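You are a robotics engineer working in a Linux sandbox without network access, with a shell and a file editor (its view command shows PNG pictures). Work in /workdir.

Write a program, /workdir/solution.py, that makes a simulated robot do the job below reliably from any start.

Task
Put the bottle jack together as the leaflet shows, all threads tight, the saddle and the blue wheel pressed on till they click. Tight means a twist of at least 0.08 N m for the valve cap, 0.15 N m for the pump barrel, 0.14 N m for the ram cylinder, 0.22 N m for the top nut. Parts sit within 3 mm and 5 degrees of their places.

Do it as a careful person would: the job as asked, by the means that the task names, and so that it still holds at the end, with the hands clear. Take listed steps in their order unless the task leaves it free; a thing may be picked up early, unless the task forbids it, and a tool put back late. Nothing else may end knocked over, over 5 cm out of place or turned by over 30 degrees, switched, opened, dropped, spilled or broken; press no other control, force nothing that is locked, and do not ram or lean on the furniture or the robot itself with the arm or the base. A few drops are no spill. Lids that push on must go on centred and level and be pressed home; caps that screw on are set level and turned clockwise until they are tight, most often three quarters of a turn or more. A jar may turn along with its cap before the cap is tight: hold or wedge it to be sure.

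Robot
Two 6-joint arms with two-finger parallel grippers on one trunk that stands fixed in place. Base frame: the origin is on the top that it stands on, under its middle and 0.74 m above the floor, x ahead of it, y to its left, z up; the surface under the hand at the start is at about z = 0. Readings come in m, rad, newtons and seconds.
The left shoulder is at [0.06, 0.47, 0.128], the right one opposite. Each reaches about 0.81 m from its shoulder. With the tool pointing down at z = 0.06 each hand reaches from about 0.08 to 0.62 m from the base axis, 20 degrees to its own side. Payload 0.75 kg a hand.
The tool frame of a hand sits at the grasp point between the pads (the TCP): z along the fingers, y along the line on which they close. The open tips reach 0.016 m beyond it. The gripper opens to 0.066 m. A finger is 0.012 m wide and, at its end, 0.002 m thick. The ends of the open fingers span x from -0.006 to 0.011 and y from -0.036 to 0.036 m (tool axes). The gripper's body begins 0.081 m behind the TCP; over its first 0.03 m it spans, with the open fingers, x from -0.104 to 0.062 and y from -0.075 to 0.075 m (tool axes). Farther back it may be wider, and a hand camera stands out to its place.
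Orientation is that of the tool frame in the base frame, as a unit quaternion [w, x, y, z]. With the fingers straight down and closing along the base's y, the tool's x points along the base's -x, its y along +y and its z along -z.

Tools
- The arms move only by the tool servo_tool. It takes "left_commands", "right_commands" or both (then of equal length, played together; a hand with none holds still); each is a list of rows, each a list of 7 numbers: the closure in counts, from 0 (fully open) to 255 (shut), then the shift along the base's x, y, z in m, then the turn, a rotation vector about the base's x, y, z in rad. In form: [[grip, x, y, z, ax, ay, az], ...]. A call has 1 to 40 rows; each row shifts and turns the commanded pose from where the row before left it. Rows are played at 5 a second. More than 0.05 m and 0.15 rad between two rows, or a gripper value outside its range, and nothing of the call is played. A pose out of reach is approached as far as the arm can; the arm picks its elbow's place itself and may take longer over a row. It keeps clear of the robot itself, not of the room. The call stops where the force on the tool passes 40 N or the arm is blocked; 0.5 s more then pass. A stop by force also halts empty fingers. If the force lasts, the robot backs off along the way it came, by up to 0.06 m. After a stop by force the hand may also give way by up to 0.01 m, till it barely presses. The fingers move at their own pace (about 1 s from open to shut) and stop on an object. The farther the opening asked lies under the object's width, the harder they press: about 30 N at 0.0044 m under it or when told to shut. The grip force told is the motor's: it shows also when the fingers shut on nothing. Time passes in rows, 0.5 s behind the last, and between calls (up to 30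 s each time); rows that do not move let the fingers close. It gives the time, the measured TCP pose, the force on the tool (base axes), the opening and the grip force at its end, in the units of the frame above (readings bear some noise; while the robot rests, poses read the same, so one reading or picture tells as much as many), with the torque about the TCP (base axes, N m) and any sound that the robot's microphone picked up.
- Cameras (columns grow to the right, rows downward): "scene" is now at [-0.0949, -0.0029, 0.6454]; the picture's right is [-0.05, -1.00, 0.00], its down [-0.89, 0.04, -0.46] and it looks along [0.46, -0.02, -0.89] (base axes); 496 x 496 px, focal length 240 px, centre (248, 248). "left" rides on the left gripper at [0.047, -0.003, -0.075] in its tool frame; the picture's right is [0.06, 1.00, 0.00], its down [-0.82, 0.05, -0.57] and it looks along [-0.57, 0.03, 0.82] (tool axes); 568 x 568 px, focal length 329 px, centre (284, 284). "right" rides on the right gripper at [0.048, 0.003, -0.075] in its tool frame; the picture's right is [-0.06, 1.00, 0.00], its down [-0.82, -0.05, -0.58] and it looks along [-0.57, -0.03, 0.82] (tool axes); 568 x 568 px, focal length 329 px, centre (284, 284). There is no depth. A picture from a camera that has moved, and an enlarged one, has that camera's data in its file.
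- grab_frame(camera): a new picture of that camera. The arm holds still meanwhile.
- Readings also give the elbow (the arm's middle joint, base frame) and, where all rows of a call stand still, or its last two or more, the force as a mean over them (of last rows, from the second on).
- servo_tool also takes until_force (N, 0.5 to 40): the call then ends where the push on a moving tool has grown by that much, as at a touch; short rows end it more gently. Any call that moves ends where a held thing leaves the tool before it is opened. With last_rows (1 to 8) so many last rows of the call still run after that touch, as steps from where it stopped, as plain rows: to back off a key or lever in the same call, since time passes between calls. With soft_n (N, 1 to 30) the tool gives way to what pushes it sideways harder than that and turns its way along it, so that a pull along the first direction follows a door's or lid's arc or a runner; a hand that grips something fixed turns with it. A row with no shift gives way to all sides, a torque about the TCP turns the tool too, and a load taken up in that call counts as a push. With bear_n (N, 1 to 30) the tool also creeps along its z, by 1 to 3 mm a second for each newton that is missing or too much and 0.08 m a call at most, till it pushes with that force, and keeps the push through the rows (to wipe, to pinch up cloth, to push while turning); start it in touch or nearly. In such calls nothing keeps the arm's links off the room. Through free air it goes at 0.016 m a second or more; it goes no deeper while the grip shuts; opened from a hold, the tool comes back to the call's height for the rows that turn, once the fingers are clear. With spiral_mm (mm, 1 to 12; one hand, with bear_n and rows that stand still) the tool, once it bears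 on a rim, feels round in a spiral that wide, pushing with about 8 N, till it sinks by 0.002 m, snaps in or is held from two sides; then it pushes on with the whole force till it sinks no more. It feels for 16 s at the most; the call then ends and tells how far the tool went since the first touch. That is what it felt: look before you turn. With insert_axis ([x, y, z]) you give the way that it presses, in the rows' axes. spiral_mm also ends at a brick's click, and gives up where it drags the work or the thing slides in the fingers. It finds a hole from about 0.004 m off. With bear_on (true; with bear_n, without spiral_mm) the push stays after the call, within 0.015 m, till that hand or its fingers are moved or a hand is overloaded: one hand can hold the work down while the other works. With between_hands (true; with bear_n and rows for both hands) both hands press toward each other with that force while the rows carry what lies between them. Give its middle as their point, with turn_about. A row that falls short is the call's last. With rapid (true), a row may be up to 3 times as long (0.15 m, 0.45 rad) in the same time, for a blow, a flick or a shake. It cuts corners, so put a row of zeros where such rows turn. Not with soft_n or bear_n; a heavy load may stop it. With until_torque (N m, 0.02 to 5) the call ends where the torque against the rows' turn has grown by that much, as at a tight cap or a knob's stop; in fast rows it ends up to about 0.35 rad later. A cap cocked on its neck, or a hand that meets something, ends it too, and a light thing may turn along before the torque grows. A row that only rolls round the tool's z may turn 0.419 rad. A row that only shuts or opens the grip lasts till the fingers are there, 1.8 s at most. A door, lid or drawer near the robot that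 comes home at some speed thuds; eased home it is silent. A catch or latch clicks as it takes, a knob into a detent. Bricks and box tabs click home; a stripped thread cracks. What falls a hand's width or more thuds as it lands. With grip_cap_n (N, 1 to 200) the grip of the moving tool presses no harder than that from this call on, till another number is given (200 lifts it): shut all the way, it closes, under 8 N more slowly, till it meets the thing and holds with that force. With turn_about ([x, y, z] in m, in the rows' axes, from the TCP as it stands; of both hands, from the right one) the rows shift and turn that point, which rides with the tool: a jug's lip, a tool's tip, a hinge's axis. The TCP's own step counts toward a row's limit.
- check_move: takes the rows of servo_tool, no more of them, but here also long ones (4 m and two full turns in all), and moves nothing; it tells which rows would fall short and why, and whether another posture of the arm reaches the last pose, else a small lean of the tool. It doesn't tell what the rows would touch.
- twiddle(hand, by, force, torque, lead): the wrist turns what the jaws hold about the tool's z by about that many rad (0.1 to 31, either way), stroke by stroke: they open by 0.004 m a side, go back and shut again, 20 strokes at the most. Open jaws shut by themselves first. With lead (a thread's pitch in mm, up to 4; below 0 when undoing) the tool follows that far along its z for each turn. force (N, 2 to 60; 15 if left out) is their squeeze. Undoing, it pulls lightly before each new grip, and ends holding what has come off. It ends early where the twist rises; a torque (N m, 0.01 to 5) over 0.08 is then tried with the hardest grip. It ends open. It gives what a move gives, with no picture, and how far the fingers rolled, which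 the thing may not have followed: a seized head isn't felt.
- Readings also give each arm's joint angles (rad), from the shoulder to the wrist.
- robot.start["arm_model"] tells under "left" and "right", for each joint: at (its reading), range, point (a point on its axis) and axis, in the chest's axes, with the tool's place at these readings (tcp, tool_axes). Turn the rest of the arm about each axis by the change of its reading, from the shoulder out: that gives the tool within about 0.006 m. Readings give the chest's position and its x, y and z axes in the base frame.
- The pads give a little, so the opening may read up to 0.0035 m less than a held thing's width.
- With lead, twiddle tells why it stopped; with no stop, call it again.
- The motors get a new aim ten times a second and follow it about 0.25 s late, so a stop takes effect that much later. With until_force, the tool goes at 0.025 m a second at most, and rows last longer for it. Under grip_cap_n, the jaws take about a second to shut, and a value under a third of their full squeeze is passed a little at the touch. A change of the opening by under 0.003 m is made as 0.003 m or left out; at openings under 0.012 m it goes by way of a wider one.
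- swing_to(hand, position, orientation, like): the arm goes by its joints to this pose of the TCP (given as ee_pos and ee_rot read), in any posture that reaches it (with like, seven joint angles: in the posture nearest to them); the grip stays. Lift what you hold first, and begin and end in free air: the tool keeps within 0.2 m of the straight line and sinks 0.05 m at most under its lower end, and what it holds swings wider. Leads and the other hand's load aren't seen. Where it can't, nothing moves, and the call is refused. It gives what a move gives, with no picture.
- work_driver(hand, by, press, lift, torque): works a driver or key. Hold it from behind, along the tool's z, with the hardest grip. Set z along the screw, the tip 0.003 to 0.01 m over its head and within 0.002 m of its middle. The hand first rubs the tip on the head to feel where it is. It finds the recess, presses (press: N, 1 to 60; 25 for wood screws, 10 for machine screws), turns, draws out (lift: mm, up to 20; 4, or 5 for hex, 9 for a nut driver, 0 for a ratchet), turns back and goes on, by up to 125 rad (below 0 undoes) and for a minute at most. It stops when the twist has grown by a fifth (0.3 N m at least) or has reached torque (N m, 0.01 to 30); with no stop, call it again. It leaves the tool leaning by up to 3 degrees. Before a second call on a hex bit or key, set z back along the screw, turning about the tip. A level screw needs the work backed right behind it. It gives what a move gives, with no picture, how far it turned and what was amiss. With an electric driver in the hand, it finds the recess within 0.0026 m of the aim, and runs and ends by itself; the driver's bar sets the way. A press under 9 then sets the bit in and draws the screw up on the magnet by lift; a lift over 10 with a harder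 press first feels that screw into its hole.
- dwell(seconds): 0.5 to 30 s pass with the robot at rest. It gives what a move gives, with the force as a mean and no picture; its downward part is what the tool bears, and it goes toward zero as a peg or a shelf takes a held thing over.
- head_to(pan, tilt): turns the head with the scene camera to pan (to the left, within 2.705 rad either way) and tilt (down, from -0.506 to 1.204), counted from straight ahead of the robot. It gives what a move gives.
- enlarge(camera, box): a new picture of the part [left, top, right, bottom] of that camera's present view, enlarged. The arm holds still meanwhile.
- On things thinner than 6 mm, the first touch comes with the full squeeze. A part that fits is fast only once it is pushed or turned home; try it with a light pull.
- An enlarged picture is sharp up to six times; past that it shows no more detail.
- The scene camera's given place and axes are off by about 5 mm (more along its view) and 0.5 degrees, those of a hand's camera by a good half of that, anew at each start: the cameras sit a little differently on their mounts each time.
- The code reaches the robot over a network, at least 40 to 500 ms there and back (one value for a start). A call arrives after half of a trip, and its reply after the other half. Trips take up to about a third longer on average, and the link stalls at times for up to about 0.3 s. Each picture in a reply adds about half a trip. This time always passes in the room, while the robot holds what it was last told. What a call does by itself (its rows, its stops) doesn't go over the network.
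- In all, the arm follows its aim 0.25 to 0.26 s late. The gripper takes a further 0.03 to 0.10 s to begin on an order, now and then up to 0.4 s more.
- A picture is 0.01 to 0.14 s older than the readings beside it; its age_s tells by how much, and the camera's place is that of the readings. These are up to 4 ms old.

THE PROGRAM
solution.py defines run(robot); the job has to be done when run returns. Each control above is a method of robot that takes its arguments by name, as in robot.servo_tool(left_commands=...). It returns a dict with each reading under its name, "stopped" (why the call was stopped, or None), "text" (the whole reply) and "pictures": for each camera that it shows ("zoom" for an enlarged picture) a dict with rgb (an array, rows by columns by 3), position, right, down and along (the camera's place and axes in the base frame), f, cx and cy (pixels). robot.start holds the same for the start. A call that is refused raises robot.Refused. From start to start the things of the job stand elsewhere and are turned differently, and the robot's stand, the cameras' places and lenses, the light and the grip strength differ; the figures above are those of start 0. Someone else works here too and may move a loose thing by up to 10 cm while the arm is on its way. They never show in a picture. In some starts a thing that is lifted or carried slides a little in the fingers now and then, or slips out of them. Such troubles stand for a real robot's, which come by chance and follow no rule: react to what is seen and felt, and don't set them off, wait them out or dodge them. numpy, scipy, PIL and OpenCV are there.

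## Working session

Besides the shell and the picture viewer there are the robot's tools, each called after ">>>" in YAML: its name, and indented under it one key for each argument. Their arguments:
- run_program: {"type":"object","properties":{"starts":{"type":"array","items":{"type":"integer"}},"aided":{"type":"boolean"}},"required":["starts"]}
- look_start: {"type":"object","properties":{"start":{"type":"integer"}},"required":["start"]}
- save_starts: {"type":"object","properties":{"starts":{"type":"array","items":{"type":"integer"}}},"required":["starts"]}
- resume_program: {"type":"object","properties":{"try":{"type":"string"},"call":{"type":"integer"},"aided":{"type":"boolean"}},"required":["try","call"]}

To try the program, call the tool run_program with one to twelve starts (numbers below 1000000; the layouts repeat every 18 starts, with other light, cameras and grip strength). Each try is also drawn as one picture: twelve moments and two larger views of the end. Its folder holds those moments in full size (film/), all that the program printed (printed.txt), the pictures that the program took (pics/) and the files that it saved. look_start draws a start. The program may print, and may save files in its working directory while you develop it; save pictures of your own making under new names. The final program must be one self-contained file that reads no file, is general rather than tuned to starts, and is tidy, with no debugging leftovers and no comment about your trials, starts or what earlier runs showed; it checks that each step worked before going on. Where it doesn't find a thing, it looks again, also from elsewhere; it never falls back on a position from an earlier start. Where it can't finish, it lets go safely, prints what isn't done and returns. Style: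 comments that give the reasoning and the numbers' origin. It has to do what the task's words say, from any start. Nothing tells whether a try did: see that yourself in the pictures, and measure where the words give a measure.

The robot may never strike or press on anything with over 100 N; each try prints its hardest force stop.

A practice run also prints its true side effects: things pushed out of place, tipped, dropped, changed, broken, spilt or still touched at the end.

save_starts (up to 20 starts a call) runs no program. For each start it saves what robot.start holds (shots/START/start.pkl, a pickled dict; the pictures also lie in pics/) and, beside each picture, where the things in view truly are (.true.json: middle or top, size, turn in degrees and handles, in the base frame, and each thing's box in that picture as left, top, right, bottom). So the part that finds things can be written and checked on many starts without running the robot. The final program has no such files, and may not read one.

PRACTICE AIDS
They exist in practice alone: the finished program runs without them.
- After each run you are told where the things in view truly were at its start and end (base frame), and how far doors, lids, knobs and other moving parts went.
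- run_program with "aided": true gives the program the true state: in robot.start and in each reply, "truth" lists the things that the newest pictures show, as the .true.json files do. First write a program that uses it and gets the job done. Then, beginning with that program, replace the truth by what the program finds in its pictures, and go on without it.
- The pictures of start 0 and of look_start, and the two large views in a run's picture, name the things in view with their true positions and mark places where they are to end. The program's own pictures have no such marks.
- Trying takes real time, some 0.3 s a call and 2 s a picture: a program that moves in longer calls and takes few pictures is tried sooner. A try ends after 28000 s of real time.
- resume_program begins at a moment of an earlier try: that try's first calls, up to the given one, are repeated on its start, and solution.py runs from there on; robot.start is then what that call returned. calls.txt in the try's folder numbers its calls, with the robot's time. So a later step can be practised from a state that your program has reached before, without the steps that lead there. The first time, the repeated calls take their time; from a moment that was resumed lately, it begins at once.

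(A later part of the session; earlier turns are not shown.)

```bash
cd /workdir/dev; cat m9*.py | tail -n +331; cat devhead.py
```

```text
                # A push strays sideways, so a long bore is followed in steps once the part is in it.
                if seat.short + 0.02 < was < seat.depth - 0.008:
                    self.advance(arm, tool, out, seat.short + 0.01)
                reply = self.bear(arm, -out, 4, 1 + np.clip(left() - seat.short, 0, 0.016) / 0.016)
                log("bear", state(arm, tool, out, reply))
            # Fingers that have taken a valve low meet the port first; let go, it drops the rest.
            if left() < seat.short + (7 if seat.kind == "valve" else 2.5) * MM:
                return left()
        raise Trouble("the %s does not go in" % seat.kind)

    def push_lever_home(self, arm, seat, tool):
        """Slide the lever along the fork's floor up to its back wall, which brings the holes in line."""
        out = self.base.T[:3, 0]
        home = shifted(tool, -out * np.linalg.norm(seat.entry - seat.T) + Z * self.miss(arm, tool, Z)[0])
        self.ease(arm)
        self.advance(arm, home, out, 0)
        for _ in range(2):
            reply = self.bear(arm, -out, 3)
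            log("home", state(arm, home, out, reply))

    def withdraw(self, arm, seat):
        """Get a hand clear of whatever it was at, with its load if it has one."""
        if arm.load:
            out = self.base.T[:3, :3] @ seat.way
            off = (arm.T @ arm.load[1] - self.base.T @ seat.entry)[:3, 3]
            start, far = arm.T, seat.clear + 0.02 - off @ out
            if np.linalg.norm(np.cross(off, out)) > 0.015 or far < 0:
                out, far = Z, max(0, 0.05 - carry(arm.T @ arm.load[1], skin_of(arm.load[0].kind))[:, 2].min())
            self.ease(arm)
            for by in np.arange(0.005, far + 0.01, 0.012):
                arm.step_to(shifted(start, out * by))
        elif self.room(arm).clearance(arm.q, arm.width) < 0.012 or arm.T[2, 3] < 0.15:
            self.let_go(arm)

    def insert(self, seat):
        """Fetch the part and put it on its seat. Gives the arm, which still holds it, and its tool's pose."""
        for last in (False, False, True):
            arm, tool = self.fetch(seat)
            tool, thing = self.bring(arm, seat, tool), arm.load[0]
            self.clicks = arm.clicks
            if seat.kind == "seal":
                arm.step_to(shifted(tool, Z * seat.short))
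                return arm, tool
            short = self.push_in(arm, seat, tool)
            # The cylinder's ends look alike, but only one has a thread. The other sinks to the floor of the ring.
            if seat.kind != "cylinder" or short > 0.4 * seat.short or not thing.either_way or last:
                return arm, tool
            self.withdraw(arm, seat)
            self.set_down(arm)
            thing.T, thing.either_way = thing.T @ overturned(EITHER_WAY["cylinder"]), False

    def free_roll(self, arm, tool, width):
        """How far the open hand can roll back and forth from that pose, within its range and without touching."""
        room, q, roll = self.room(arm), arm.joints(tool), np.eye(6)[5]

        def free(angle):
            return leeway(q + roll * angle) > 0 and room.clearance(q + roll * angle, width, enough=0.005, tips=False) > 2 * MM

        return [max([0, *itertools.takewhile(free, sign * np.arange(0.04, HALF, 0.04))], key=abs) for sign in (-1, 1)]

    def screw(self, arm, seat, tool):
        """Turn the part till it is tight, in strokes as long as there is room for."""
        kind, (torque, pitch) = seat.kind, SCREWED[seat.kind]
        size, (station, *_) = HOLDS[kind]
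        width = min(OPEN, (size + (18 if kind == "nut" else 12)) * MM)
        thread = FULL * seat.short / (pitch * MM)

        def rolled(T, angle, down=0.0):
            return T @ pose(PAD + Z * down, Z * angle) @ pose(-PAD)

        # Each stroke starts with the pads squarely on the part's axis.
        square = self.base.T @ seat.T @ hold_on(station, 0, 0, 0)
        square = rolled(square, yaw_of(inv(square) @ tool))
        low, high = self.free_roll(arm, square, width)
        low, high = min(low, -stroke(kind) / 2), max(high, stroke(kind) / 2)
        low = max(low, min(-HALF / 2, high - HALF) - 0.6 * (kind == "nut"))
        flats = FULL / 6 if kind == "nut" else 0.01   # the fingers must come back onto the nut's flats
        log("strokes", low, high)
        self.ease(arm)
        arm.load, turned, stops = None, 0, 0
        for _ in range(int(2 * thread / min(high - low, HALF)) + 8):
            back = low + (turned - low) % flats
            start = rolled(square, back, min(0, turned / thread - 1) * seat.short)
            arm.grip(width)
            arm.follow([np.r_[arm.q[:5], arm.joints(start)[5]]], speed=0.08, rapid=True)
            arm.settle_at(start, 1.2 * MM, PAD, tries=4)
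            arm.grip(0)
            if abs(arm.width - size * MM) > (8 if kind == "nut" else 3.5) * MM:
                raise Trouble("the fingers did not close on the %s" % kind)
            # A stop takes a quarter of a second, so the end of the thread is neared slowly.
            by, brisk = min(high - back, HALF), 0.9 * thread - turned
            by, speed = (min(by, brisk), 0.035) if brisk > 0.3 and not stops else (by, 0.01)
            before, roll, twist = arm.T, arm.q[5], arm.twist
            reply = arm.follow([arm.joints(rolled(before, angle, angle / thread * seat.short + MM))
                                for angle in np.linspace(0, by, 12)[1:]], speed, until_torque=1.5 * torque)
            turned += arm.q[5] - roll
            log("stroke", turned, "twist", twist, arm.twist, "off", step_between(start, before)[:3] * 1e3, (carry(arm.T, PAD) - carry(before, PAD)) * 1e3, arm.force, arm.width * 1e3, reply["stopped"], reply["text"].count("heard"))
            # One stop might be a rub. Two in a row are the end of the thread, or four, if it should be longer.
            stops = stops + 1 if reply["stopped"] else 0
            if stops >= (2 if turned > 0.75 * thread else 4):
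                return arm.grip(width)
            if turned > 1.6 * thread:
                break
        raise Trouble("the %s does not get tight" % kind)

    def reach_over(self, seat, station, width, leans=(0,)):
        """Bring an empty hand over a part that is on its seat. Gives the arm, and its tool's pose for that place on the part."""
        site = seat_site(rooms_of(self, self.bodies()), Seat(seat.kind, seat.T[:3, 3] / MM, 20), self.base)
        site.width = width
        cost, tool, arm = min(((*site.best(arm, (station, lean * DEG, 0)), arm) for arm in self.arms.values() for lean in leans),
                              key=lambda offer: offer[0] + 0.3 * np.linalg.norm(offer[2].T[:3, 3] - site.T[:3, 3]))
        if cost == np.inf:
            raise Trouble("no hand can get at the %s" % seat.kind)
        log("reach over", seat.kind, cost, arm.side, (inv(self.base.T) @ tool)[:2, 0])
        hold = inv(self.base.T) @ tool
        self.park(self.other(arm))
        self.travel(arm, arm.joints(drawn_back(tool, 0.045)))
        arm.grip(opening(width))
        return arm, self.check_base(arm, arm.look()) @ hold

    def press_seal(self, seat):
        """The seal lies on its spigot. Close the fingers round it to centre it, and press it down with both tips."""
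        arm, tool = self.reach_over(seat, 10, 0.056)
        tool = shifted(tool, (carry(self.base.T, seat.T[:3, 3]) - carry(tool, TIPS)))
        arm.settle_at(shifted(tool, Z * 0.002), 0.8 * MM)
        arm.grip(0.053)
        arm.grip(0.062)
        arm.step_to(shifted(tool, Z * 0.022))
        arm.grip(0.047)
        arm.settle_at(shifted(tool, Z * 0.019), 0.6 * MM)
        for force in (10, 14):
            self.bear(arm, -Z, force, 3)
            log("pressed", (arm.T - tool)[:3, 3] * 1e3, arm.force)
            if (arm.T - tool)[2, 3] < 7 * MM:
                return arm
        raise Trouble("the seal does not go down")

    def click(self, arm, seat):
        """Press the part on till it clicks, which takes up to 25 N: in the fingers, and where they slide on it, with their tips."""
        for force in (12, 19) if arm and arm.load else ():
            if arm.clicks == self.clicks:
                reply = self.bear(arm, -Z, force, 2.4)
                log("press", force, state2(arm, arm.T, Z, reply))
        if arm and arm.clicks > self.clicks:
            return arm
        if arm:
            self.let_go(arm)
        top = 2 * middle(SHAPE[seat.kind])[2]
        arm, tool = self.reach_over(seat, top / MM + 7, 0.006, (0, 15, -15, 30, -30))
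        tool = shifted(tool, carry(self.base.T @ seat.T, Z * top) - carry(tool, TIPS))
        arm.grip(0.006)
        arm.settle_at(shifted(tool, Z * (seat.short + 0.004)))
        clicks = arm.clicks
        for force in (12, 20, 28):
            if arm.clicks == clicks:
                reply = self.bear(arm, -Z, force, 2.4)
                log("press tips", force, state2(arm, tool, Z, reply))
        return arm

    def stands_out(self, arm, seat, pic):
        """By how much a picture shows the part to be short of its seat; None if it doesn't show it there."""
        base = inv(pic.T) @ self.check_base(arm, pic)
        others = [(self.base.solids, base)] + arm.in_view()
        T = prior = base @ seat.T
        for reach in (10, 4):
            T, share, _ = fit(pic, SHAPE[seat.kind], T, [0.5 * MM, 0.5 * MM, 3 * MM, 1 * DEG, 1 * DEG, 20 * DEG], others, reach, prior)
        log("seated", seat.kind, share, step_between(prior, T) * ([1e3] * 3 + [1 / DEG] * 3), pic=pic, Tc=T, base=base, kind=seat.kind, n=len(self.to_fit), mount=arm.mount, width=arm.width)
        return step_between(prior, T)[2] if share > 0.3 else None

    def look_at(self, seat, arm=None):
        """By how much the part is short of its seat, or None if it isn't there. The hand that has just
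        left it looks first; where that shows no seated part, the nearer hand looks from two sides."""
        place, outs = carry(self.base.T @ seat.T, middle(SHAPE[seat.kind])), []
        for along in [None] * bool(arm) + [unit(self.base.T[:3, :3] @ [0, side, -1.5]) for side in (1, -1)]:
            if along is not None:
                arm = self.nearer_arm(place)
            pic = arm.look() if along is None else self.go_and_look(arm, place, 0.16, along)
            out = pic and self.stands_out(arm, seat, pic)
            if out is not None:
                outs.append(out)
                if abs(out) < 2.5 * MM:
                    break
        return min(outs, key=abs, default=None)

    def fit_part(self, seat):
        arm = None
        if not self.placed:
            arm, tool = self.insert(seat)
            self.placed = True
        if seat.kind in SCREWED:
            if arm is None:
                arm, tool = self.reach_over(seat, HOLDS[seat.kind][1][0], HOLDS[seat.kind][0] * MM)
            self.screw(arm, seat, tool)
        elif seat.kind in CLICKED:
            arm = self.click(arm, seat)
        elif seat.kind == "seal":
            if arm:
                self.let_go(arm)
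                self.stands_out(arm, seat, arm.look())  # DEV
            arm = self.press_seal(seat)
        elif seat.kind == "lever" and arm:
            self.push_lever_home(arm, seat, tool)
        if arm:
            self.let_go(arm)
        if self.look_at(seat, arm) is None:
            self.placed = False
            raise Trouble("the %s is not on its seat" % seat.kind)
        self.base.fitted = self.base.fitted + seat.solids
        self.to_fit.pop(0)
        self.placed = False

    def recover(self, seat, regrip):
        """After a trouble: get clear, and find out where everything is."""
        for arm in self.arms.values():
            if not self.parked(arm):
                self.last_seen = arm.T[:3, 3]
                self.placed &= not arm.load
                self.withdraw(arm, seat)
        self.refresh()
        for arm in self.arms.values():
            if heavy(arm) or arm.load and regrip:
                self.set_down(arm)
        self.measure_base()
        if self.placed or seat.kind in self.missing():
            self.placed = self.look_at(seat) is not None
        self.search(any_rest=True)

    def work(self):
        """Go through the steps. A step that goes wrong is tried again from what is then seen."""
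        failures, settled = 0, False
        while self.to_fit:
            seat = self.to_fit[0]
            try:
                if failures:
                    self.recover(seat, regrip=failures % 2 == 0)
                if not settled and not any(arm.load for arm in self.arms.values()):
                    self.place_base()
                    settled = True
                    save(self, "placed")  # DEV
                self.fit_part(seat)
                failures = 0
                save(self, str(len(STEPS) - len(self.to_fit) - 1))  # DEV
            except Trouble as trouble:
                print("Trouble with the %s: %s." % (seat.kind, trouble))
                log("TROUBLE", trouble)
                failures, settled = failures + 1, False
                save(self, "trouble%d" % Spy.calls)  # DEV
                if failures > 2:
                    raise

    def leave(self):
        """End with empty hands that are clear of everything."""
        for arm in self.arms.values():
            with contextlib.suppress(Trouble):
                if self.to_fit and not self.parked(arm):
                    self.withdraw(arm, self.to_fit[0])
                if arm.load:
                    self.set_down(arm)
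                self.park(arm)


def run(robot):
    robot = Spy(robot)  # DEV
    job = Job(robot)
    try:
        job = begin(job)  # DEV
        job.survey() if job.base.T is None else None  # DEV
        job.work()
        print("The jack is put together.")
    except (Trouble, robot.Refused) as trouble:
        print("Stopped, as %s. Not fitted: %s." % (trouble, ", ".join(seat.kind for seat in job.to_fit)))
    if job.base.T is not None:
        job.leave()

# ---- dev only
import pickle, time, copy
LOG = []
np.set_printoptions(precision=2, suppress=True, linewidth=200)
def log(*a, **k):
    s = ' '.join(('%.3f' % x) if isinstance(x, (float, np.floating)) else str(x) for x in a)
    with open('log.txt', 'a') as f:
        f.write('[%d] ' % Spy.calls + s + '\n')
    if k:
        k = {n: (packed(v) if isinstance(v, Picture) else v) for n, v in k.items()}
        with open('log.pkl', 'ab') as f:
            pickle.dump(dict(text=s, call=Spy.calls, **{'truth': Spy.truth, **k}), f)
def packed(p):
    return dict(rgb=p.raw, f=p.f, centre=p.centre, T=p.T, read=getattr(p, 'read', None))
class Spy:
    calls = 0
    t0 = time.time()
    truth = []
    def __init__(self, robot):
        self._r = robot; self.start = robot.start; self.Refused = robot.Refused
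    def __getattr__(self, name):
        f = getattr(self._r, name)
        def g(**k):
            Spy.calls += 1
            if Spy.calls > 3600 or time.time() - Spy.t0 > 5400: raise SystemExit('dev guard')
            r = f(**k)
            if r.get('truth'): Spy.truth = r['truth']
            with open('calls.pkl', 'ab') as o: pickle.dump((Spy.calls, name, k, {n: v for n, v in r.items() if n not in ('pictures', 'truth', 'text')}), o)
            with open('replies.txt', 'a') as o:
                o.write('[%d] %s %s\n' % (Spy.calls, name, {n: (len(v) if 'commands' in n else v) for n, v in k.items()}))
                if name not in ('grab_frame', 'enlarge'):
                    side = k.get('hand') or ('left' if 'left_commands' in k else 'right')
                    o.write('    ' + ' | '.join(l for l in r['text'].split('\n') if not l.startswith(('chest', 'head', 'left_' if side == 'right' else 'right_', side + '_j', side + '_el', side + '_ee_rot', side + ' joints'))) + '\n')
            return r
        return g
def save(job, name):
    st = dict(calls=Spy.calls, bench={k: v for k, v in job.__dict__.items() if k not in ('robot', 'arms')},
              arms={s: {k: v for k, v in a.__dict__.items() if k != 'robot'} for s, a in job.arms.items()})
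    class P(pickle.Pickler):
        def persistent_id(self, o):
            if isinstance(o, type) and o.__name__ in ('Thing', 'Lathe', 'Block', 'Seat'): return ('cls', o.__name__)
            if isinstance(o, Arm): return ('arm', o.side)
    with open('state_%s.pkl' % name, 'wb') as f: P(f).dump(st)
    log('saved', name)
def restore(cls, robot, fn):
    job = cls.__new__(cls); job.robot = robot
    job.arms = {s: Arm.__new__(Arm) for s in SHOULDER}
    class U(pickle.Unpickler):
        def persistent_load(self, p): return globals()[p[1]] if p[0] == 'cls' else job.arms[p[1]]
    st = U(open(fn, 'rb')).load()
    job.__dict__.update(st['bench']); Spy.calls = st['calls']
    for s, a in job.arms.items(): a.__dict__.update(st['arms'][s]); a.robot = robot
    return job

def truth_of(job, name):
    t = job.robot.grab_frame(camera='scene').get('truth', [])
    B = [x for x in t if x['name'] == 'jack base']
    if not B: return None
    B = pose([*B[0]['centre'][:2], 0], Z * B[0]['yaw'] * DEG)
    return [((carry(inv(B), x['centre']) * 1e3).round().tolist(), x['tilt'], x['yaw']) for x in t if name in x['name']]
def state(arm, tool, out, r=None):
    tip = arm.load[1][:3, 3]; d = carry(arm.T, tip) - carry(tool, tip)
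    return 'left %.1f side %s tilt %s F %s w %.1f %s' % (d @ out * 1e3, (d - out * (d @ out)) * 1e3, turn_of(inv(tool) @ arm.T) / DEG, arm.force, arm.width * 1e3,
        '' if r is None else ' | '.join(l for l in r['text'].split('\n') if not l.startswith(('chest', 'head', 'left', 'right', 'clock'))))
def state2(arm, tool, out, r):
    d = arm.T[:3, 3] - tool[:3, 3]
    return 'left %.1f side %s rot %.0f F %s w %.1f %s' % (d @ out * 1e3, (d - out * (d @ out))[:2] * 1e3, turn_of(inv(tool) @ arm.T)[2] / DEG, arm.force, arm.width * 1e3,
        ' | '.join(l for l in r['text'].split('\n') if not l.startswith(('chest', 'head', 'left', 'right', 'clock'))))
```

```bash
cd /workdir/dev; cat m8*.py
```

```text
# ---------------------------------------------------------------- where to take hold

PAD = np.array([2, 0, 10]) * MM   # the middle of the pads' flat ends, in the tool's axes

# For each kind: its width between the fingers and the places along its axis at which it may be taken,
# in mm, the best first. They leave the fingertips clear of what the part goes into.
HOLDS = {
    "valve": (10.6, [22.5, 13]), "cap": (28.1, [15]), "washer": (26.5, [1.5]), "barrel": (25, [32, 22]),
    "seal": (3, [4]), "cylinder": (30.7, [100, 62]), "ram": (22, [126, 80]), "tank": (49, [72, 50]),
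    "nut": (46.2, [14]), "wheel": (24, [11.5]), "saddle": (31, [10.5]), "spring": (22, [14.5, 10]),
    "plunger": (25, [40]), "lever": (15.8, [52]), "pin": (20, [46]), "handle": (22, [95]), "base": (2 * FORK, [40]),
}
RINGS = ("washer", "seal")
FLUSH = 7   # the place at which a ring is taken from the bare table: the fingertips are level with its underside
# The twist that the task asks for in N m, and the thread's pitch in mm.
SCREWED = {"cap": (0.08, 1.5), "barrel": (0.15, 1.5), "cylinder": (0.14, 2), "nut": (0.22, 2)}
# Weight in N and height of its middle in mm, of the parts heavy enough to swivel between the fingers.
HEAVY = {"cylinder": (3.3, 57), "ram": (4.1, 70), "lever": (2.0, 50), "handle": (1.6, 85)}
WALL = 24.6   # a seal squashes in a grip across it, so it is taken by its wall, this many mm from its middle
CLICKED = ("wheel", "saddle")
# Lines of sight over the part of a hand's picture that the fingers leave free.
SIGHTS = unit([(x, y, 1) for x in np.linspace(-0.75, 0.75, 9) for y in np.linspace(-0.75, -0.05, 5)])


def opening(width):
    """How far the fingers open to leave a part. Inside a seal there is little room."""
    return min(OPEN, width + (0.004 if width < 0.006 else 0.01))


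def stroke(kind):
    """By how much the hand turns to and fro when it screws; beside the barrel the post is in the way."""
    return 0.56 if kind == "barrel" else np.pi / 3


class Seat:
    """A part's place in the base's axes. It comes from the side that way points to, and starts to
    go in depth before it; from clear before it on, the hand is free to go any way. A light push
    leaves it short of its place by the length of a thread or a catch, or, for a thin ring, by what
    the fingertips stand out."""

    def __init__(self, kind, at, depth, clear=0, short=0, axis=Z, way=None, stand_off=0):
        self.kind, self.T = kind, pose(np.array(at) * MM, swing(Z, axis))
        self.entry = shifted(self.T, axis * stand_off * MM)
        self.depth, self.clear, self.short = depth * MM, max(depth, clear) * MM, short * MM
        self.way = axis if way is None else way
        self.solids = [solid.placed(self.T) for solid in SHAPE[kind]]


# The leaflet's steps 2 to 17.
STEPS = [
    *(Seat("valve", (*port, PLATE), 13.7) for port in PORTS),
    *(Seat("cap", (*port, 23.5), 8.2, 18, short=4.5) for port in PORTS),
    Seat("washer", (*STUD, PLATE), 12.8, short=5),
    Seat("barrel", (*STUD, 20.3), 10.5, short=4.5),
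    Seat("seal", (*RING, PLATE), 15, short=15),
    Seat("cylinder", (*RING, PLATE), 11.2, short=6),
    Seat("ram", (*RING, PLATE), 115),
    Seat("tank", (*RING, 23), 30, 141),
    Seat("seal", (*RING, 109), 34.5, 55.5, short=34.5),
    Seat("nut", (*RING, 114.5), 18.5, 50, short=8),
    Seat("wheel", (*WHEEL_STUD, 22.3), 10.4, short=3),
    Seat("saddle", (*RING, 154.5), 9.5, short=3),
    Seat("spring", (*STUD, 56), 5),
    Seat("plunger", (*STUD, 40.5), 20.5, 36),
    Seat("lever", (14, 0, PIVOT[2]), 17.5, axis=X, way=Z, stand_off=6),
    Seat("pin", (PIVOT[0], 19.5, PIVOT[2]), 34, axis=-Y),
    Seat("handle", (83, 0, PIVOT[2]), 38, axis=X),
]


def drawn_back(tool, by):
    return nudged(tool, [0, 0, -by, 0, 0, 0])


def hold_on(station, lean, aside, roll):
    """The tool's pose in a part's axes. With no lean it comes from the part's far end."""
    return pose((0, 0, station * MM), turn(Z * roll) @ DOWN @ turn(Y * lean)) @ pose(Y * aside * MM - PAD)


def rolls(kind, seated):
    """The turns about its axis at which a part can be held. Only square to the post can the hand work the barrel."""
    return np.arange(0, FULL, HALF if kind == "lever" or kind == "barrel" and seated else FULL / 6 if kind == "nut" else 15 * DEG)


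def ways_to_hold(kind, T):
    """The holds on a part that lies at T, each with what it costs to take a lesser place on the part."""
    stations = [FLUSH] if kind in RINGS and T[2, 3] < 0.01 else HOLDS[kind][1]
    return [((station, lean * DEG, aside), 0.2 * rank) for lean in sorted(range(-165, 181, 15), key=abs)
            for rank, station in enumerate(stations) for aside in ((WALL, -WALL) if kind == "seal" else (0,))]


class Site:
    """A pose at which a part lies, or is to be set, and how well each arm can hold it there."""

    def __init__(self, rooms, kind, T, seat=None, base=None):
        self.rooms, self.kind, self.T, self.seat, self.base = rooms, kind, T, seat, base
        self.width = HOLDS[kind][0] * MM
        self.known = {}

    def stations(self, tool):
        """The poses that the tool passes, from the hold on outward."""
        if self.seat is not None:
            out = self.base.T[:3, :3] @ self.seat.way
            last = 0 if self.kind in SCREWED or self.kind in CLICKED else self.seat.short
            way = [shifted(tool, out * d) for d in (last, self.seat.depth, self.seat.clear + 0.02)]
            return way + [drawn_back(way[0], 0.045)]
        return [tool, drawn_back(tool, 0.03), drawn_back(tool, 0.07), shifted(tool, Z * 0.04)]

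    def strain(self, arm, tool):
        """How awkward that pose of the tool is for the arm, and its joint angles on the way out."""
        tilt = np.arccos(np.clip(-tool[2, 2], -1, 1))
        if abs(tool[2, 1]) > 0.1 or tilt > 70 * DEG or (self.seat and self.kind in SCREWED and tilt > 5 * DEG):
            return np.inf, None
        way = np.array([arm.joints(T) for T in self.stations(tool)])
        if self.seat and self.kind in SCREWED:
            way = np.vstack([way, way[0] + np.outer([-0.5, 0.5], np.eye(6)[5]) * stroke(self.kind)])
        spare = min(map(leeway, way))
        # A load makes the arm hang, so that its aim is straighter than the elbow is.
        weight, bend = HEAVY.get(self.kind, (0, 0))[0], way[:, 2].min() - CRANK
        if spare < 0 or bend < 0.4 + 0.05 * weight or np.abs(way - way[0]).max() > 1.5:
            return np.inf, None
        stretch = (1 + 3 * weight) * max(0, 0.95 - bend) ** 2
        return tilt ** 2 + stretch + 0.03 * abs(way[0][5]) + 3 * max(0, 0.15 - spare), way

    def squeeze(self, arm, way):
        """How little room the hand has on that way. The fingertips may come closer to things than the rest."""
        room, least = self.rooms[arm], 0.012
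        width = opening(self.width) if self.seat else min(OPEN, self.width + 0.008)
        for q in way:
            least = room.clearance(q, width, enough=least, tips=False)
            if least < 1.5 * MM:
                return np.inf
        tips = min(room.clearance(way[0], w, enough=0.008) for w in (width, self.width))
        if tips < (-1.5 * MM if self.seat else 0):
            return np.inf
        return 0.5 * (1 - least / 0.012) ** 2 + 0.25 * (1 - tips / 0.008) ** 2

    def blindness(self, arm, tool):
        """How badly the hand's camera sees the base when the part is about to go in."""
        if self.seat is None:
            return 0
        camera = self.stations(tool)[1] @ arm.mount
        far = cast([(self.base.solids, inv(camera) @ self.base.T)], SIGHTS)[0]
        near = np.mean(far < 0.07)
        return 2 * near + max(0, 0.5 - 1.5 * (np.mean(far < np.inf) - near))

    def best(self, arm, hold):
        """The least cost of a hold over the rolls about the part's axis, and the tool's pose for it."""
        if (arm, hold) not in self.known:
            best = np.inf, None
            weight, height = HEAVY.get(self.kind, (0, 0))
            # The pads bear a twist of some 0.06 N m.
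            if weight * abs(hold[0] - height) * MM * np.hypot(*self.T[:2, 2]) < 0.06:
                tools = [self.T @ hold_on(*hold, roll) for roll in rolls(self.kind, self.seat)]
                for (cost, way), tool in sorted(((self.strain(arm, T), T) for T in tools), key=lambda offer: offer[0][0]):
                    if cost >= best[0] - 0.01:
                        break
                    cost += self.blindness(arm, tool)
                    if cost < best[0]:
                        best = min(best, (cost + self.squeeze(arm, way), tool), key=lambda offer: offer[0])
            self.known[arm, hold] = best
        return self.known[arm, hold]

    def workable(self, bound=np.inf):
        return any(self.best(arm, hold)[0] + extra < bound for hold, extra in ways_to_hold(self.kind, self.T) for arm in self.rooms)


class Move:
    """The easiest way to take a part from one site to another, if there is one under the bound."""

    def __init__(self, start, goal, bound=np.inf):
        self.start, self.goal, self.cost = start, goal, np.inf
        for (hold, cost), arm in itertools.product(ways_to_hold(start.kind, start.T), start.rooms):
            for site in sorted((start, goal), key=lambda site: not site.known):
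                if cost < min(bound, self.cost):
                    cost += site.best(arm, hold)[0]
            if cost < min(bound, self.cost):
                self.cost, self.arm, self.hold = cost, arm, hold
                self.take, self.leave = start.best(arm, hold)[1], goal.best(arm, hold)[1]


def cheapest(moves):
    return min(moves, key=lambda move: move.cost)


def rooms_of(bench, bodies):
    return {arm: Room(arm, bodies) for arm in bench.arms.values()}


def sites_of(rooms, thing):
    """A loose thing's site; two, if it lies and either end may go first."""
    flips = [overturned(EITHER_WAY[thing.kind])] if thing.either_way and abs(thing.T[2, 2]) < 0.5 else []
    return [Site(rooms, thing.kind, thing.T @ flip) for flip in [np.eye(4), *flips]]


def seat_site(rooms, seat, base):
    return Site(rooms, seat.kind, base.T @ seat.entry, seat, base)


def stages(rooms, kind, near, lift=0.0):
    """Sites on the table at which a part can be set down: at eight spots with room around them, near to given points."""
    room = next(iter(rooms.values()))
    grid = [np.array([x, y, 0]) for x in np.arange(0.1, 0.55, 0.025) for y in np.arange(-0.4, 0.41, 0.025)]
    gaps = [room.gap(p + np.outer([0.02, 0.08], Z), enough=0.1, table=False) for p in grid]
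    merits = [gap - 0.1 * min(np.linalg.norm(p - n) for n in near) - 0.1 * abs(p[1]) for p, gap in zip(grid, gaps)]
    spots = []
    for k in np.argsort(merits)[::-1]:
        if gaps[k] > 0.035 and len(spots) < 8 and all(np.linalg.norm(grid[k] - p) > 0.07 for p in spots):
            spots.append(grid[k])
    rests = [rest for rest, _ in RESTS[kind] if rest[2, 2] > -0.5 and carry(rest, skin_of(kind))[:, 2].min() < 5 * MM]
    poses = [pose(spot + Z * lift, Z * yaw) @ rest for spot in spots for rest in rests
             for yaw in (np.arange(0, FULL, 45 * DEG) if abs(rest[2, 2]) < 0.5 else [0])]
    return [Site(rooms, kind, T) for T in poses if room.gap(carry(T, skin_of(kind)), table=False) > 0.02]


def first_move(bench, thing, seat):
    """The first move of the easiest route to the seat. A part that lies the wrong way, or out of
    reach of the arm that can fit it, is set down on the table on the way, once or twice."""
    rooms = rooms_of(bench, bench.bodies(without=[thing]))
    starts, goal = sites_of(rooms, thing), seat_site(rooms, seat, bench.base)
    best = cheapest(Move(start, goal) for start in starts)
    least, stop = best.cost, 1.5   # a stop on the way costs as much as a tool that leans by 70 degrees
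    if least < stop + 0.5:
        return best
    reached, leading = [], []
    for stage in sorted(stages(rooms, thing.kind, [thing.centre, bench.base.centre]), key=lambda stage: -stage.T[2, 2]):
        if least < np.inf and stage.T[2, 2] < 0.5 < goal.T[2, 2]:
            break
        first = cheapest(Move(start, stage, least - stop) for start in starts)
        last = Move(stage, goal, least - stop)
        reached, leading = reached + [first], leading + [last]
        if first.cost + stop + last.cost < least:
            best, least = first, first.cost + stop + last.cost
    if least < np.inf:
        return best
    for first, last in sorted(itertools.product(reached, leading), key=lambda pair: pair[0].cost + pair[1].cost):
        if first.cost + last.cost < np.inf and Move(first.goal, last.start).cost < np.inf:
            return first
    raise Trouble("there is no way to bring the %s to its place" % thing.kind)


def blocker(bench, thing, seat):
    """The loose part, if any, that keeps the hands from a thing or from its seat."""
    for where in [thing.centre] + ([carry(bench.base.T, seat.T[:3, 3])] if seat else []):
        near = sorted((t for t in bench.loose if t is not thing), key=lambda t: np.linalg.norm((t.centre - where)[:2]))
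        for count in range(min(len(near), 6) + 1):
            rooms = rooms_of(bench, bench.bodies(without=[thing, *near[:count]]))
            sites = sites_of(rooms, thing) if np.array_equal(where, thing.centre) else [seat_site(rooms, seat, bench.base)]
            if any(site.workable() for site in sites):
                if count:
                    return near[count - 1]
                break
    return None


def move_aside(bench, thing, places):
    """The move that takes a thing out of the way, and a hand's width from the base at each of its places."""
    bodies = bench.bodies(without=[thing])
    spots = stages(rooms_of(bench, bodies + [([box(RED, -110, 110, -70, 70, 0, 60)], B) for B in places]
                            + [([rod(RED, 50, 0, 60)], upright(thing.T))]), thing.kind, [thing.centre])
    rooms = rooms_of(bench, bodies)
    starts, best = sites_of(rooms, thing), None
    for spot in spots:
        move = cheapest(Move(start, Site(rooms, thing.kind, spot.T), best.cost if best else np.inf) for start in starts)
        if move.cost < np.inf:
            best = move
    if best is None:
        raise Trouble("the %s is in the way and can't be moved" % thing.kind)
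    return best


# ---------------------------------------------------------------- where the base is to stand

def handle_room(bench, B):
    """How much room the handle has on its way into a base at B."""
    seat = STEPS[-1]
    axis = carry(B @ seat.T, np.outer(np.linspace(0.02, 0.165 + seat.clear + 0.024, 12), Z))
    return Room(bench.arms["left"], [thing.body for thing in bench.fixtures]).gap(axis, 0.012)


def suits(bench, B, bound):
    """Whether all steps that are left can be done on a base at B, none with a cost over the bound.
    Rings can't be handed over, as they are hard to take from the bare table."""
    if handle_room(bench, B) < 0.008:
        return False
    base = Thing("base", B)
    rings = [thing for thing in bench.loose if thing.kind in RINGS and thing.T[2, 3] > 0.01]
    for n, seat in reversed(list(enumerate(bench.to_fit))):
        base.fitted = bench.base.fitted + [solid for earlier in bench.to_fit[:n] for solid in earlier.solids]
        rooms = rooms_of(bench, [thing.body for thing in [base, *bench.fixtures]])
        site = seat_site(rooms, seat, base)
        if not site.workable(bound) or any(Move(Site(rooms, ring.kind, ring.T), site, bound).cost > bound
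                                           for ring in rings if ring.kind == seat.kind):
            log("unsuited", seat.kind, B[:2, 3], yaw_of(B) / DEG)
            return False
    return True


class Slide:
    """The easiest way to slide the base to a goal, held low on its post. It is too heavy to be lifted."""

    def __init__(self, bench, goal):
        self.goal, self.cost = goal, np.inf
        self.places = [between(bench.base.T, goal, share) for share in np.linspace(0, 1, 7)]
        fixed = [thing.body for thing in bench.fixtures]
        sites = [Site(rooms_of(bench, fixed + [(bench.base.solids, B)]), "base", B) for B in self.places]
        for arm, lean, roll in itertools.product(bench.arms.values(), range(-45, 46, 15), range(0, 360, 90)):
            hold = pose(X * 22 * MM) @ hold_on(HOLDS["base"][1][0], lean * DEG, 0, roll * DEG)
            strains, ways = zip(*(site.strain(arm, site.T @ hold) for site in sites))
            # Pulling takes the arm's strength as a load does, so it keeps its elbow bent.
            if max(strains) < np.inf and np.abs(np.diff([way[0] for way in ways], axis=0)).max() < 1:
                cost = max(strains) + 6 * max(0, 0.95 + CRANK - min(way[0][2] for way in ways)) ** 2
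                if cost < self.cost:
                    cost += max(site.squeeze(arm, way) for site, way in zip(sites, ways))
                if cost < self.cost:
                    self.cost, self.arm, self.hold, self.ways = cost, arm, hold, ways

    def in_the_way(self, bench):
        """The loose things that the base or the hand would meet."""
        def meets_hand(thing):
            room = Room(self.arm, [thing.body])
            return any(room.clearance(q, 0.05, enough=0.008) < 0.008 for q in [*self.ways[0], *self.ways[-1], *(w[0] for w in self.ways)])

        return [thing for thing in bench.loose if swept(self.places, carry(thing.T, skin_of(thing.kind))).any() or meets_hand(thing)]


def swept(places, points):
    """Which points come within 12 mm of the base's plate at one of its places."""
    return np.any([np.all(np.abs(carry(inv(B), points)[:, :2]) < [0.099, 0.059], axis=1) for B in places], axis=0)


def best_slide(bench):
    """The least slide after which the base suits all steps well, if there is one. The left arm has to reach the
    base's middle with a bent elbow, as the rings are on its side. A part that is in the way counts like 8 cm of sliding."""
    start, room = bench.base.T, Room(bench.arms["left"], [thing.body for thing in bench.fixtures])
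    rack = next((thing.centre for thing in bench.loose if thing.kind in RINGS), start[:3, 3])
    shoulder = bench.nearer_arm(rack).shoulder[:3, 3]
    skins = [carry(thing.T, skin_of(thing.kind)[::3]) for thing in bench.loose]
    rim, offers = np.array([(x, y, 10) for x, y in rounded(87, 47, 12)] + [(x, y, 10) for x in (-40, 0, 40) for y in (-47, 47)]) * MM, []
    for dx, dy, yaw in itertools.product(np.arange(-0.2, 0.21, 0.025), np.arange(-0.2, 0.21, 0.025), np.arange(-120, 121, 15) * DEG):
        B = shifted(start, [dx, dy, 0]) @ pose(rot=Z * yaw)
        if 0.28 < np.linalg.norm((carry(B, [RING[0] * MM, 0, 0]) - shoulder)[:2]) < 0.475 and handle_room(bench, B) > 0.03:
            places = [between(start, B, share) for share in np.linspace(0, 1, 5)]
            if room.gap(np.vstack([carry(place, rim) for place in places[1:]]), table=False) > 0.015:
                hits = np.add.reduceat(swept(places, np.vstack(skins)), np.cumsum([0] + [len(skin) for skin in skins[:-1]]))
                length = np.hypot(dx, dy) + 0.08 * abs(yaw)
                offers.append((length + 0.08 * np.count_nonzero(hits), length, B))
    best, least = None, np.inf
    for guess, length, B in sorted(offers, key=lambda offer: offer[0])[:80]:
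        if guess < least - 0.01:
            slide = Slide(bench, B)
            cost = length + 0.08 * len(slide.in_the_way(bench)) if slide.cost < np.inf else np.inf
            if cost < least - 0.01 and suits(bench, B, 1.35):
                best, least = slide, cost
    return best
```

```bash
cd /workdir/dev; cat m7*.py
```

```text
# ---------------------------------------------------------------- the bench and what is on it

class Thing:
    def __init__(self, kind, T):
        self.kind, self.T = kind, T
        self.fitted = []   # the solids of the parts that have been put on it
        self.either_way = kind in EITHER_WAY

    @property
    def solids(self):
        return SHAPE[self.kind] + self.fitted

    @property
    def body(self):
        return self.solids, self.T

    @property
    def centre(self):
        return carry(self.T, middle(SHAPE[self.kind]))

    def overlaps(self, other):
        points = carry(inv(other.T) @ self.T, np.vstack([skin_of(self.kind), middle(SHAPE[self.kind])]))
        return min(solid.gaps(points).min() for solid in SHAPE[other.kind]) < -1.5 * MM


@functools.lru_cache(None)
def skin_of(kind):
    return np.vstack([solid.skin(8 * MM) for solid in SHAPE[kind]])


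def seen_by(pic, bodies):
    return [(solids, inv(pic.T) @ T) for solids, T in bodies]


def heavy(arm):
    return arm.load is not None and arm.load[0].kind in HEAVY


def upright(T):
    """The pose on the table that is nearest to T."""
    return pose([*T[:2, 3], 0], Z * yaw_of(T))


# Where a hand waits: outside the scene camera's view of the table.
PARKED = {side: joints_for(T, pose((0.25, T[1, 3], 0.28), DOWN)) for side, T in SHOULDER.items()}
# How far these are apt to be off, as the task gives it: the six joints, the camera's place and turn,
# and the shoulder's place and tilt.
ARM_DOUBT = np.array([2 * DEG] * 6 + [2.5 * MM] * 3 + [0.35 * DEG] * 3 + [2.5 * MM] * 3 + [0.45 * DEG] * 2)


def with_errors(arm, errors):
    """The joints' offsets, the camera's mount and the shoulder's pose for such a list of errors."""
    return errors[:6], nudged(arm.told_mount, errors[6:12]), nudged(SHOULDER[arm.side], [*errors[12:], 0])


def camera_at(arm, read, errors):
    offsets, mount, shoulder = with_errors(arm, errors)
    return tool_at(shoulder, read + offsets) @ mount


class Bench:
    """What is known of the table, and the ways to look at it and to move over it."""

    def __init__(self, robot):
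        self.robot = robot
        self.arms = {side: Arm(robot, side) for side in SHOULDER}
        self.base = Thing("base", None)
        self.loose = []
        self.fixtures = []
        self.to_fit = list(STEPS)
        self.placed = False              # whether the first of those parts has been left on its seat
        self.scene_error = np.zeros(3)   # by how much the scene camera misplaces things
        self.last_seen = None            # where the part was that went missing last

    def other(self, arm):
        return next(other for other in self.arms.values() if other is not arm)

    def bodies(self, without=()):
        return [thing.body for thing in [self.base, *self.loose, *self.fixtures] if thing.T is not None and thing not in without]

    def robot_bodies(self):
        return [(STAND, np.eye(4))] + [body for arm in self.arms.values() for body in arm_bodies(arm)]

    def missing(self):
        """The kinds of the parts that are still to be fitted and are not known to be anywhere."""
        wanted = collections.Counter(seat.kind for seat in self.to_fit[self.placed:])
        wanted.subtract(thing.kind for thing in self.loose + [arm.load[0] for arm in self.arms.values() if arm.load])
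        return list(wanted.elements())

    def room(self, arm, without=()):
        bodies = self.bodies(without) + arm_bodies(self.other(arm))
        # The head makes out the ram by its top alone, and can't before the leaflet or the wall.
        if "ram" in self.missing():
            bodies.append(([box(FINGER, -130, 300, -700, 700, 0, 140)], self.fixtures[0].T))
        return Room(arm, bodies)

    def travel(self, arm, q, margin=0.025):
        """Bring an arm through free air to these joint angles; the less room there is, the slower.
        A heavy part would swivel between the fingers if the hand were to tilt on the way."""
        load = carry(arm.load[1], skin_of(arm.load[0].kind)) if arm.load else None
        room = self.room(arm)
        for steady in (True, False)[not heavy(arm):]:
            for share, speed in ((1, 0.03), (0.5, 0.02), (0.25, 0.012)):
                way = room.way(arm.q, q, arm.width, load, margin * share, steady)
                if way is not None:
                    log("travel", arm.side, steady, share, len(way)) if share < 1 or heavy(arm) else None
                    return arm.follow(way, speed)
        raise Trouble("there is no free way for the %s arm" % arm.side)

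    @staticmethod
    def parked(arm):
        return np.linalg.norm((arm.T - tool_at(arm.shoulder, PARKED[arm.side]))[:3, 3]) < 0.05

    def park(self, *arms):
        for arm in arms:
            if not self.parked(arm):
                place = tool_at(arm.shoulder, PARKED[arm.side])[:3, 3]
                turned = (arm.joints(pose(place, turn(Z * yaw) @ arm.T[:3, :3])) for yaw in np.arange(0, FULL, 0.3))
                self.travel(arm, max(turned, key=leeway) if heavy(arm) else PARKED[arm.side])

    def views_of(self, arm, aim, near, far):
        """Joint angles from which the hand looks down at a point from so far, with the line of sight."""
        chance = np.random.default_rng(1)
        for _ in range(400):
            rot = turn(np.r_[chance.normal(size=2) * 0.45, 0]) @ turn(Z * chance.uniform(-np.pi, np.pi)) @ DOWN
            # The point is to be a little above the picture's middle, where the fingers don't hide it.
            point = carry(arm.mount, unit([0, -0.3, 1]) * chance.uniform(near, far))
            q, sight = arm.joints(pose(aim - rot @ point, rot)), rot @ unit(point - arm.mount[:3, 3])
            if leeway(q) > 0 and sight[2] < -0.6:
                yield q, sight

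    def go_and_look(self, arm, aim, far, along=-Z):
        """A picture of a point by that hand, taken as nearly along a direction as can be, or None."""
        self.park(self.other(arm))
        room = self.room(arm)
        for q, _ in sorted(self.views_of(arm, aim, far, far + 0.04),
                           key=lambda view: np.linalg.norm(view[1] - along) + 0.08 * np.abs(view[0] - arm.q).sum()):
            if room.clearance(q, OPEN) > 0.025:
                self.travel(arm, q)
                return arm.look()
        return None

    def nearer_arm(self, point):
        return self.arms["left" if point[1] > 0 else "right"]

    # ------------------------------------------------------------ finding things

    def overview(self):
        """The table as the scene camera sees it: as a whole, and put together from enlarged parts."""
        shot = self.robot.grab_frame(camera="scene")["pictures"]["scene"]
        side, size = int(0.5 * shot["f"]), shot["rgb"].shape[1]
        tiles = []
        for row, columns in enumerate(([-1.5, -0.5, 0.5], [-2, -1, 0, 1])):
            top = int(shot["cy"] - 0.46 * shot["f"]) + row * side
            for column in columns:
                left = int(np.clip(shot["cx"] + column * side, 0, size - side))
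                tiles.append(self.robot.enlarge(camera="scene", box=[left, top, left + side, top + side])["pictures"]["zoom"])
        pics = Picture(shot), mosaic(tiles)
        for pic in pics:
            pic.T = shifted(pic.T, -self.scene_error)
        return pics

    def hidden(self, pic, thing):
        """The share of a thing that lies behind others, or outside the picture."""
        points = carry(inv(pic.T) @ thing.T, skin_of(thing.kind))
        far = cast(seen_by(pic, self.robot_bodies() + self.bodies(without=[thing])), unit(points))[0]
        pixels = pic.pixels(points)
        return np.mean((far < np.linalg.norm(points, axis=1)) | ~pic.inside(pixels) | ~pic.colours(pixels[None])[0].any(axis=1))

    def take_stock(self, pic, any_rest):
        """Add to the loose things those of the missing ones that the picture shows."""
        known = self.bodies()
        free = open_table(pic, self.robot_bodies() + known)
        found = [(score, Thing(kind, T)) for kind in sorted(set(self.missing()))
                 for score, T in sightings(pic, SHAPE[kind], MAIN_HUE.get(kind, GREY), RESTS[kind][:None if any_rest else 1],
                                           free, seen_by(pic, known))]
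        for score, thing in sorted(found, key=lambda sighting: -sighting[0]):
            if (score > 0.66 and thing.kind in self.missing() and self.hidden(pic, thing) < 0.6
                    and not any(thing.overlaps(t) or t.overlaps(thing) for t in self.loose)):
                self.loose.append(thing)
                thing.score = score  # DEV
        log("stock", self.missing(), pic=pic, things=[(t.kind, t.T, getattr(t, "score", 0)) for t in self.loose], base=self.base.T)

    def find_base(self, pic):
        free = open_table(pic, self.robot_bodies() + [self.fixtures[0].body])
        found = sightings(pic, self.base.solids, RED, RESTS["base"], free)
        log("base found", [round(score, 2) for score, _ in found[:3]])
        if not found or found[0][0] < 0.55:
            raise Trouble("the base is not to be seen")
        self.base.T = found[0][1]

    def survey(self):
        """Clear the view, find the leaflet, the base and the parts, and learn the arms' errors."""
        # The hands start over everything, and the straight way to the side leads up and off the leaflet.
        for arm in self.arms.values():
            arm.line_to(tool_at(arm.shoulder, PARKED[arm.side]), speed=0.03)
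        for pan, tilt in ((0, 1.05), (0.15, 1.0), (-0.15, 1.1)):
            self.robot.head_to(pan=pan, tilt=tilt)
            whole, close = self.overview()
            self.fixtures = [Thing("leaflet", find_leaflet(whole))]
            with contextlib.suppress(Trouble):
                self.find_base(close)
                break
        else:
            raise Trouble("the base is not to be seen")
        self.take_stock(close, any_rest=False)
        self.place_rack()
        seen = self.base.T
        self.calibrate()
        # The hands now know the base's place better than the head's camera does. More than
        # that camera can be off by means that the base has been moved meanwhile.
        if np.linalg.norm((seen - self.base.T)[:3, 3]) < 0.02:
            self.scene_error = (seen - self.base.T)[:3, 3]
        for thing in self.loose + self.fixtures:
            thing.T = shifted(thing.T, -self.scene_error)
        self.search(any_rest=False)

    def still_there(self, pic, thing):
        """Whether the picture shows a thing at its place, give or take the camera's error, or can't tell."""
        others = seen_by(pic, self.robot_bodies() + self.bodies(without=[thing]))
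        reach = 0.015 * pic.f / np.linalg.norm(thing.centre - pic.T[:3, 3])
        return self.hidden(pic, thing) > 0.4 or settle(pic, thing.solids, thing.T, reach, others)[0] > 0.6

    def refresh(self):
        """Look the table over again with the head, for whatever has been moved or has fallen."""
        self.park(*self.arms.values())
        pic = self.overview()[1]
        base_stays = self.still_there(pic, self.base)
        gone = [thing for thing in self.loose if not self.still_there(pic, thing)]
        log("refresh", base_stays, [thing.kind for thing in gone])
        self.loose = [thing for thing in self.loose if thing not in gone]
        if not base_stays:
            self.find_base(pic)
        self.take_stock(pic, any_rest=True)

    def search(self, any_rest):
        """Look over the table with the hands for what is missing, nearest to where it was last."""
        spots = [np.array([x, y, 0]) for y in (0.37, 0.13, -0.13, -0.37) for x in (0.48, 0.3, 0.12)]
        if self.last_seen is not None:
            spots.sort(key=lambda spot: np.linalg.norm(spot - self.last_seen))
        for spot in spots:
            pic = self.go_and_look(self.nearer_arm(spot), spot, 0.3) if self.missing() else None
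            if pic is not None:
                self.take_stock(pic, any_rest)
        self.place_rack()

    def place_rack(self):
        """The rack has the table's colour, so its pose is taken from the three rings on it."""
        rings = [thing for thing in self.loose if thing.kind in ("seal", "washer") and thing.T[2, 3] > 0.01]
        for count in (3, 2) if len(self.fixtures) == 1 else ():
            trials = []
            for spots, some in itertools.product(itertools.permutations(RACK, count), itertools.combinations(rings, count)):
                if all(ring.kind == kind for ring, (kind, _) in zip(some, spots)):
                    model, seen = np.array([at for _, at in spots]) * MM, np.array([ring.centre for ring in some])
                    (x, y, _), (u, v, _) = (model - model.mean(axis=0)).T, (seen - seen.mean(axis=0)).T
                    T = pose(seen.mean(axis=0) * [1, 1, 0], Z * np.arctan2(x @ v - y @ u, x @ u + y @ v)) @ pose(-model.mean(axis=0))
                    trials.append((np.abs(carry(T, model) - seen)[:, :2].max(), T))
            miss, T = min(trials, key=lambda trial: trial[0], default=(np.inf, None))
            if miss < 0.01:
                return self.fixtures.append(Thing("rack", T))

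    # ------------------------------------------------------------ the base, and the arms' errors

    def base_in(self, pic, arm):
        """The base's pose in the camera's axes and how sure that is, when it may be centimetres
        and several degrees from where it is thought to be."""
        solids, best = self.base.solids, (0, None, None)
        others = seen_by(pic, self.bodies(without=[self.base])) + arm.in_view()
        for roll in (0, -5 * DEG, 5 * DEG):
            T = inv(pic.T) @ self.base.T
            sight = unit(carry(T, middle(solids)))
            T = pose(rot=sight * roll) @ T
            T = pose(rot=swing(sight, pic.rays(best_shift(pic, solids, T, 0.25 * pic.f, others)[1]))) @ T
            for reach in (20, 10, 5):
                T, share, info = fit(pic, solids, T, [0.015] * 3 + [0.1] * 3, others, reach)
            if share > best[0]:
                best = share, T, info
            if share > 0.6:
                break
        return best

    def measure_base(self):
        """Take the base's place anew from a look by the nearer hand."""
        arm = self.nearer_arm(self.base.centre)
        pic = self.go_and_look(arm, self.base.centre, 0.25)
        share, seen, _ = self.base_in(pic, arm) if pic else (0, None, None)
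        log("measure base", share, share and step_between(self.base.T, pic.T @ seen) * ([1e3] * 3 + [1 / DEG] * 3))
        if share > 0.4:
            self.base.T = upright(pic.T @ seen)

    def telling_views(self, arm, count):
        """Joint angles from which the base is seen so as to tell the most about the arm's errors."""
        room, offers = self.room(arm), []
        for far in (0.27, 0.34):
            for q, _ in self.views_of(arm, carry(self.base.T, [0, 0, 0.03]), far - 0.08, far) if len(offers) < 2 * count else ():
                if room.clearance(q, OPEN, enough=0.05) > 0.045:
                    camera = camera_at(arm, q, 0 * ARM_DOUBT)
                    J = np.array([step_between(camera, camera_at(arm, q, 1e-4 * e)) / 1e-4 for e in np.eye(len(ARM_DOUBT))])
                    J = np.c_[J.T, step_map(inv(self.base.T) @ camera)[:, [0, 1, 5]]]
                    offers.append((q, J.T @ np.diag(1 / np.square([0.5 * MM] * 3 + [0.003] * 3)) @ J))
        known, chosen = np.diag(1 / np.r_[ARM_DOUBT, [0.02] * 3] ** 2), []
        for _ in range(min(count, len(offers))):
            q, info = offers.pop(int(np.argmax([np.linalg.slogdet(known + info)[1] for _, info in offers])))
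            known, chosen = known + info, chosen + [q]
        return sorted(chosen, key=lambda q: q[5])

    def solve_arms(self, views):
        """The arms' errors and the base's poses that explain the views, and what is left unexplained. A view
        is (arm, angles as read, the base in the camera's axes, weights, number of the base's place)."""
        guess, size = self.base.T, 2 * len(ARM_DOUBT)
        doubt = np.r_[ARM_DOUBT, ARM_DOUBT, [0.1, 0.1, 1] * (views[-1][4] + 1)]

        def unpack(x):
            x = x * doubt
            return (dict(zip(self.arms.values(), x[:size].reshape(2, -1))),
                    [nudged(guess, [dx, dy, 0, 0, 0, yaw]) for dx, dy, yaw in x[size:].reshape(-1, 3)])

        def misses(x):
            errors, bases = unpack(x)
            return np.concatenate([weights @ step_between(seen, inv(camera_at(arm, read, errors[arm])) @ bases[place])
                                   for arm, read, seen, weights, place in views] + [x])

        result = least_squares(misses, np.zeros(len(doubt)), method="lm", ftol=1e-4)
        return *unpack(result.x), 2 * result.cost

    def calibrate(self):
        """Look at the base from several sides with each hand, and work out the arms' errors from that."""
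        views, cost, place = [], 0, 0
        for arm in self.arms.values():
            for q in self.telling_views(arm, 7):
                self.travel(arm, q, margin=0.045)
                pic = arm.look()
                share, seen, info = self.base_in(pic, arm)
                log("view", arm.side, share, q, pic=pic, seen=seen)
                if share < 0.5:
                    self.park(arm)
                    self.find_base(self.overview()[1])
                    continue
                # The joints' readings have steps of 1.5 mrad, which bounds what a view can tell.
                floor = step_map(inv(seen)) @ np.diag([0.3 * MM] * 3 + [0.0012] * 3)
                weights = np.linalg.cholesky(np.linalg.inv(np.linalg.inv(info) + floor @ floor.T)).T
                result = self.solve_arms(views + [(arm, arm.read, seen, weights, place)])
                if result[2] > cost + 80:   # far more than the six numbers of a view may add: the base was moved
                    place += 1
                    result = self.solve_arms(views + [(arm, arm.read, seen, weights, place)])
                views.append((arm, arm.read, seen, weights, place))
                errors, bases, cost = result
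                self.base.T = bases[-1]
                for each in self.arms.values():
                    each.offsets, each.mount, each.shoulder = with_errors(each, errors[each])
                log("  cost", cost, place, arm.offsets / DEG, errors[arm][6:] * 1e3, self.base.T[:2, 3] * 1e3, yaw_of(self.base.T) / DEG)
            self.park(arm)
            if sum(view[0] is arm for view in views) < 4:
                raise Trouble("the %s hand does not see the base well" % arm.side)
```

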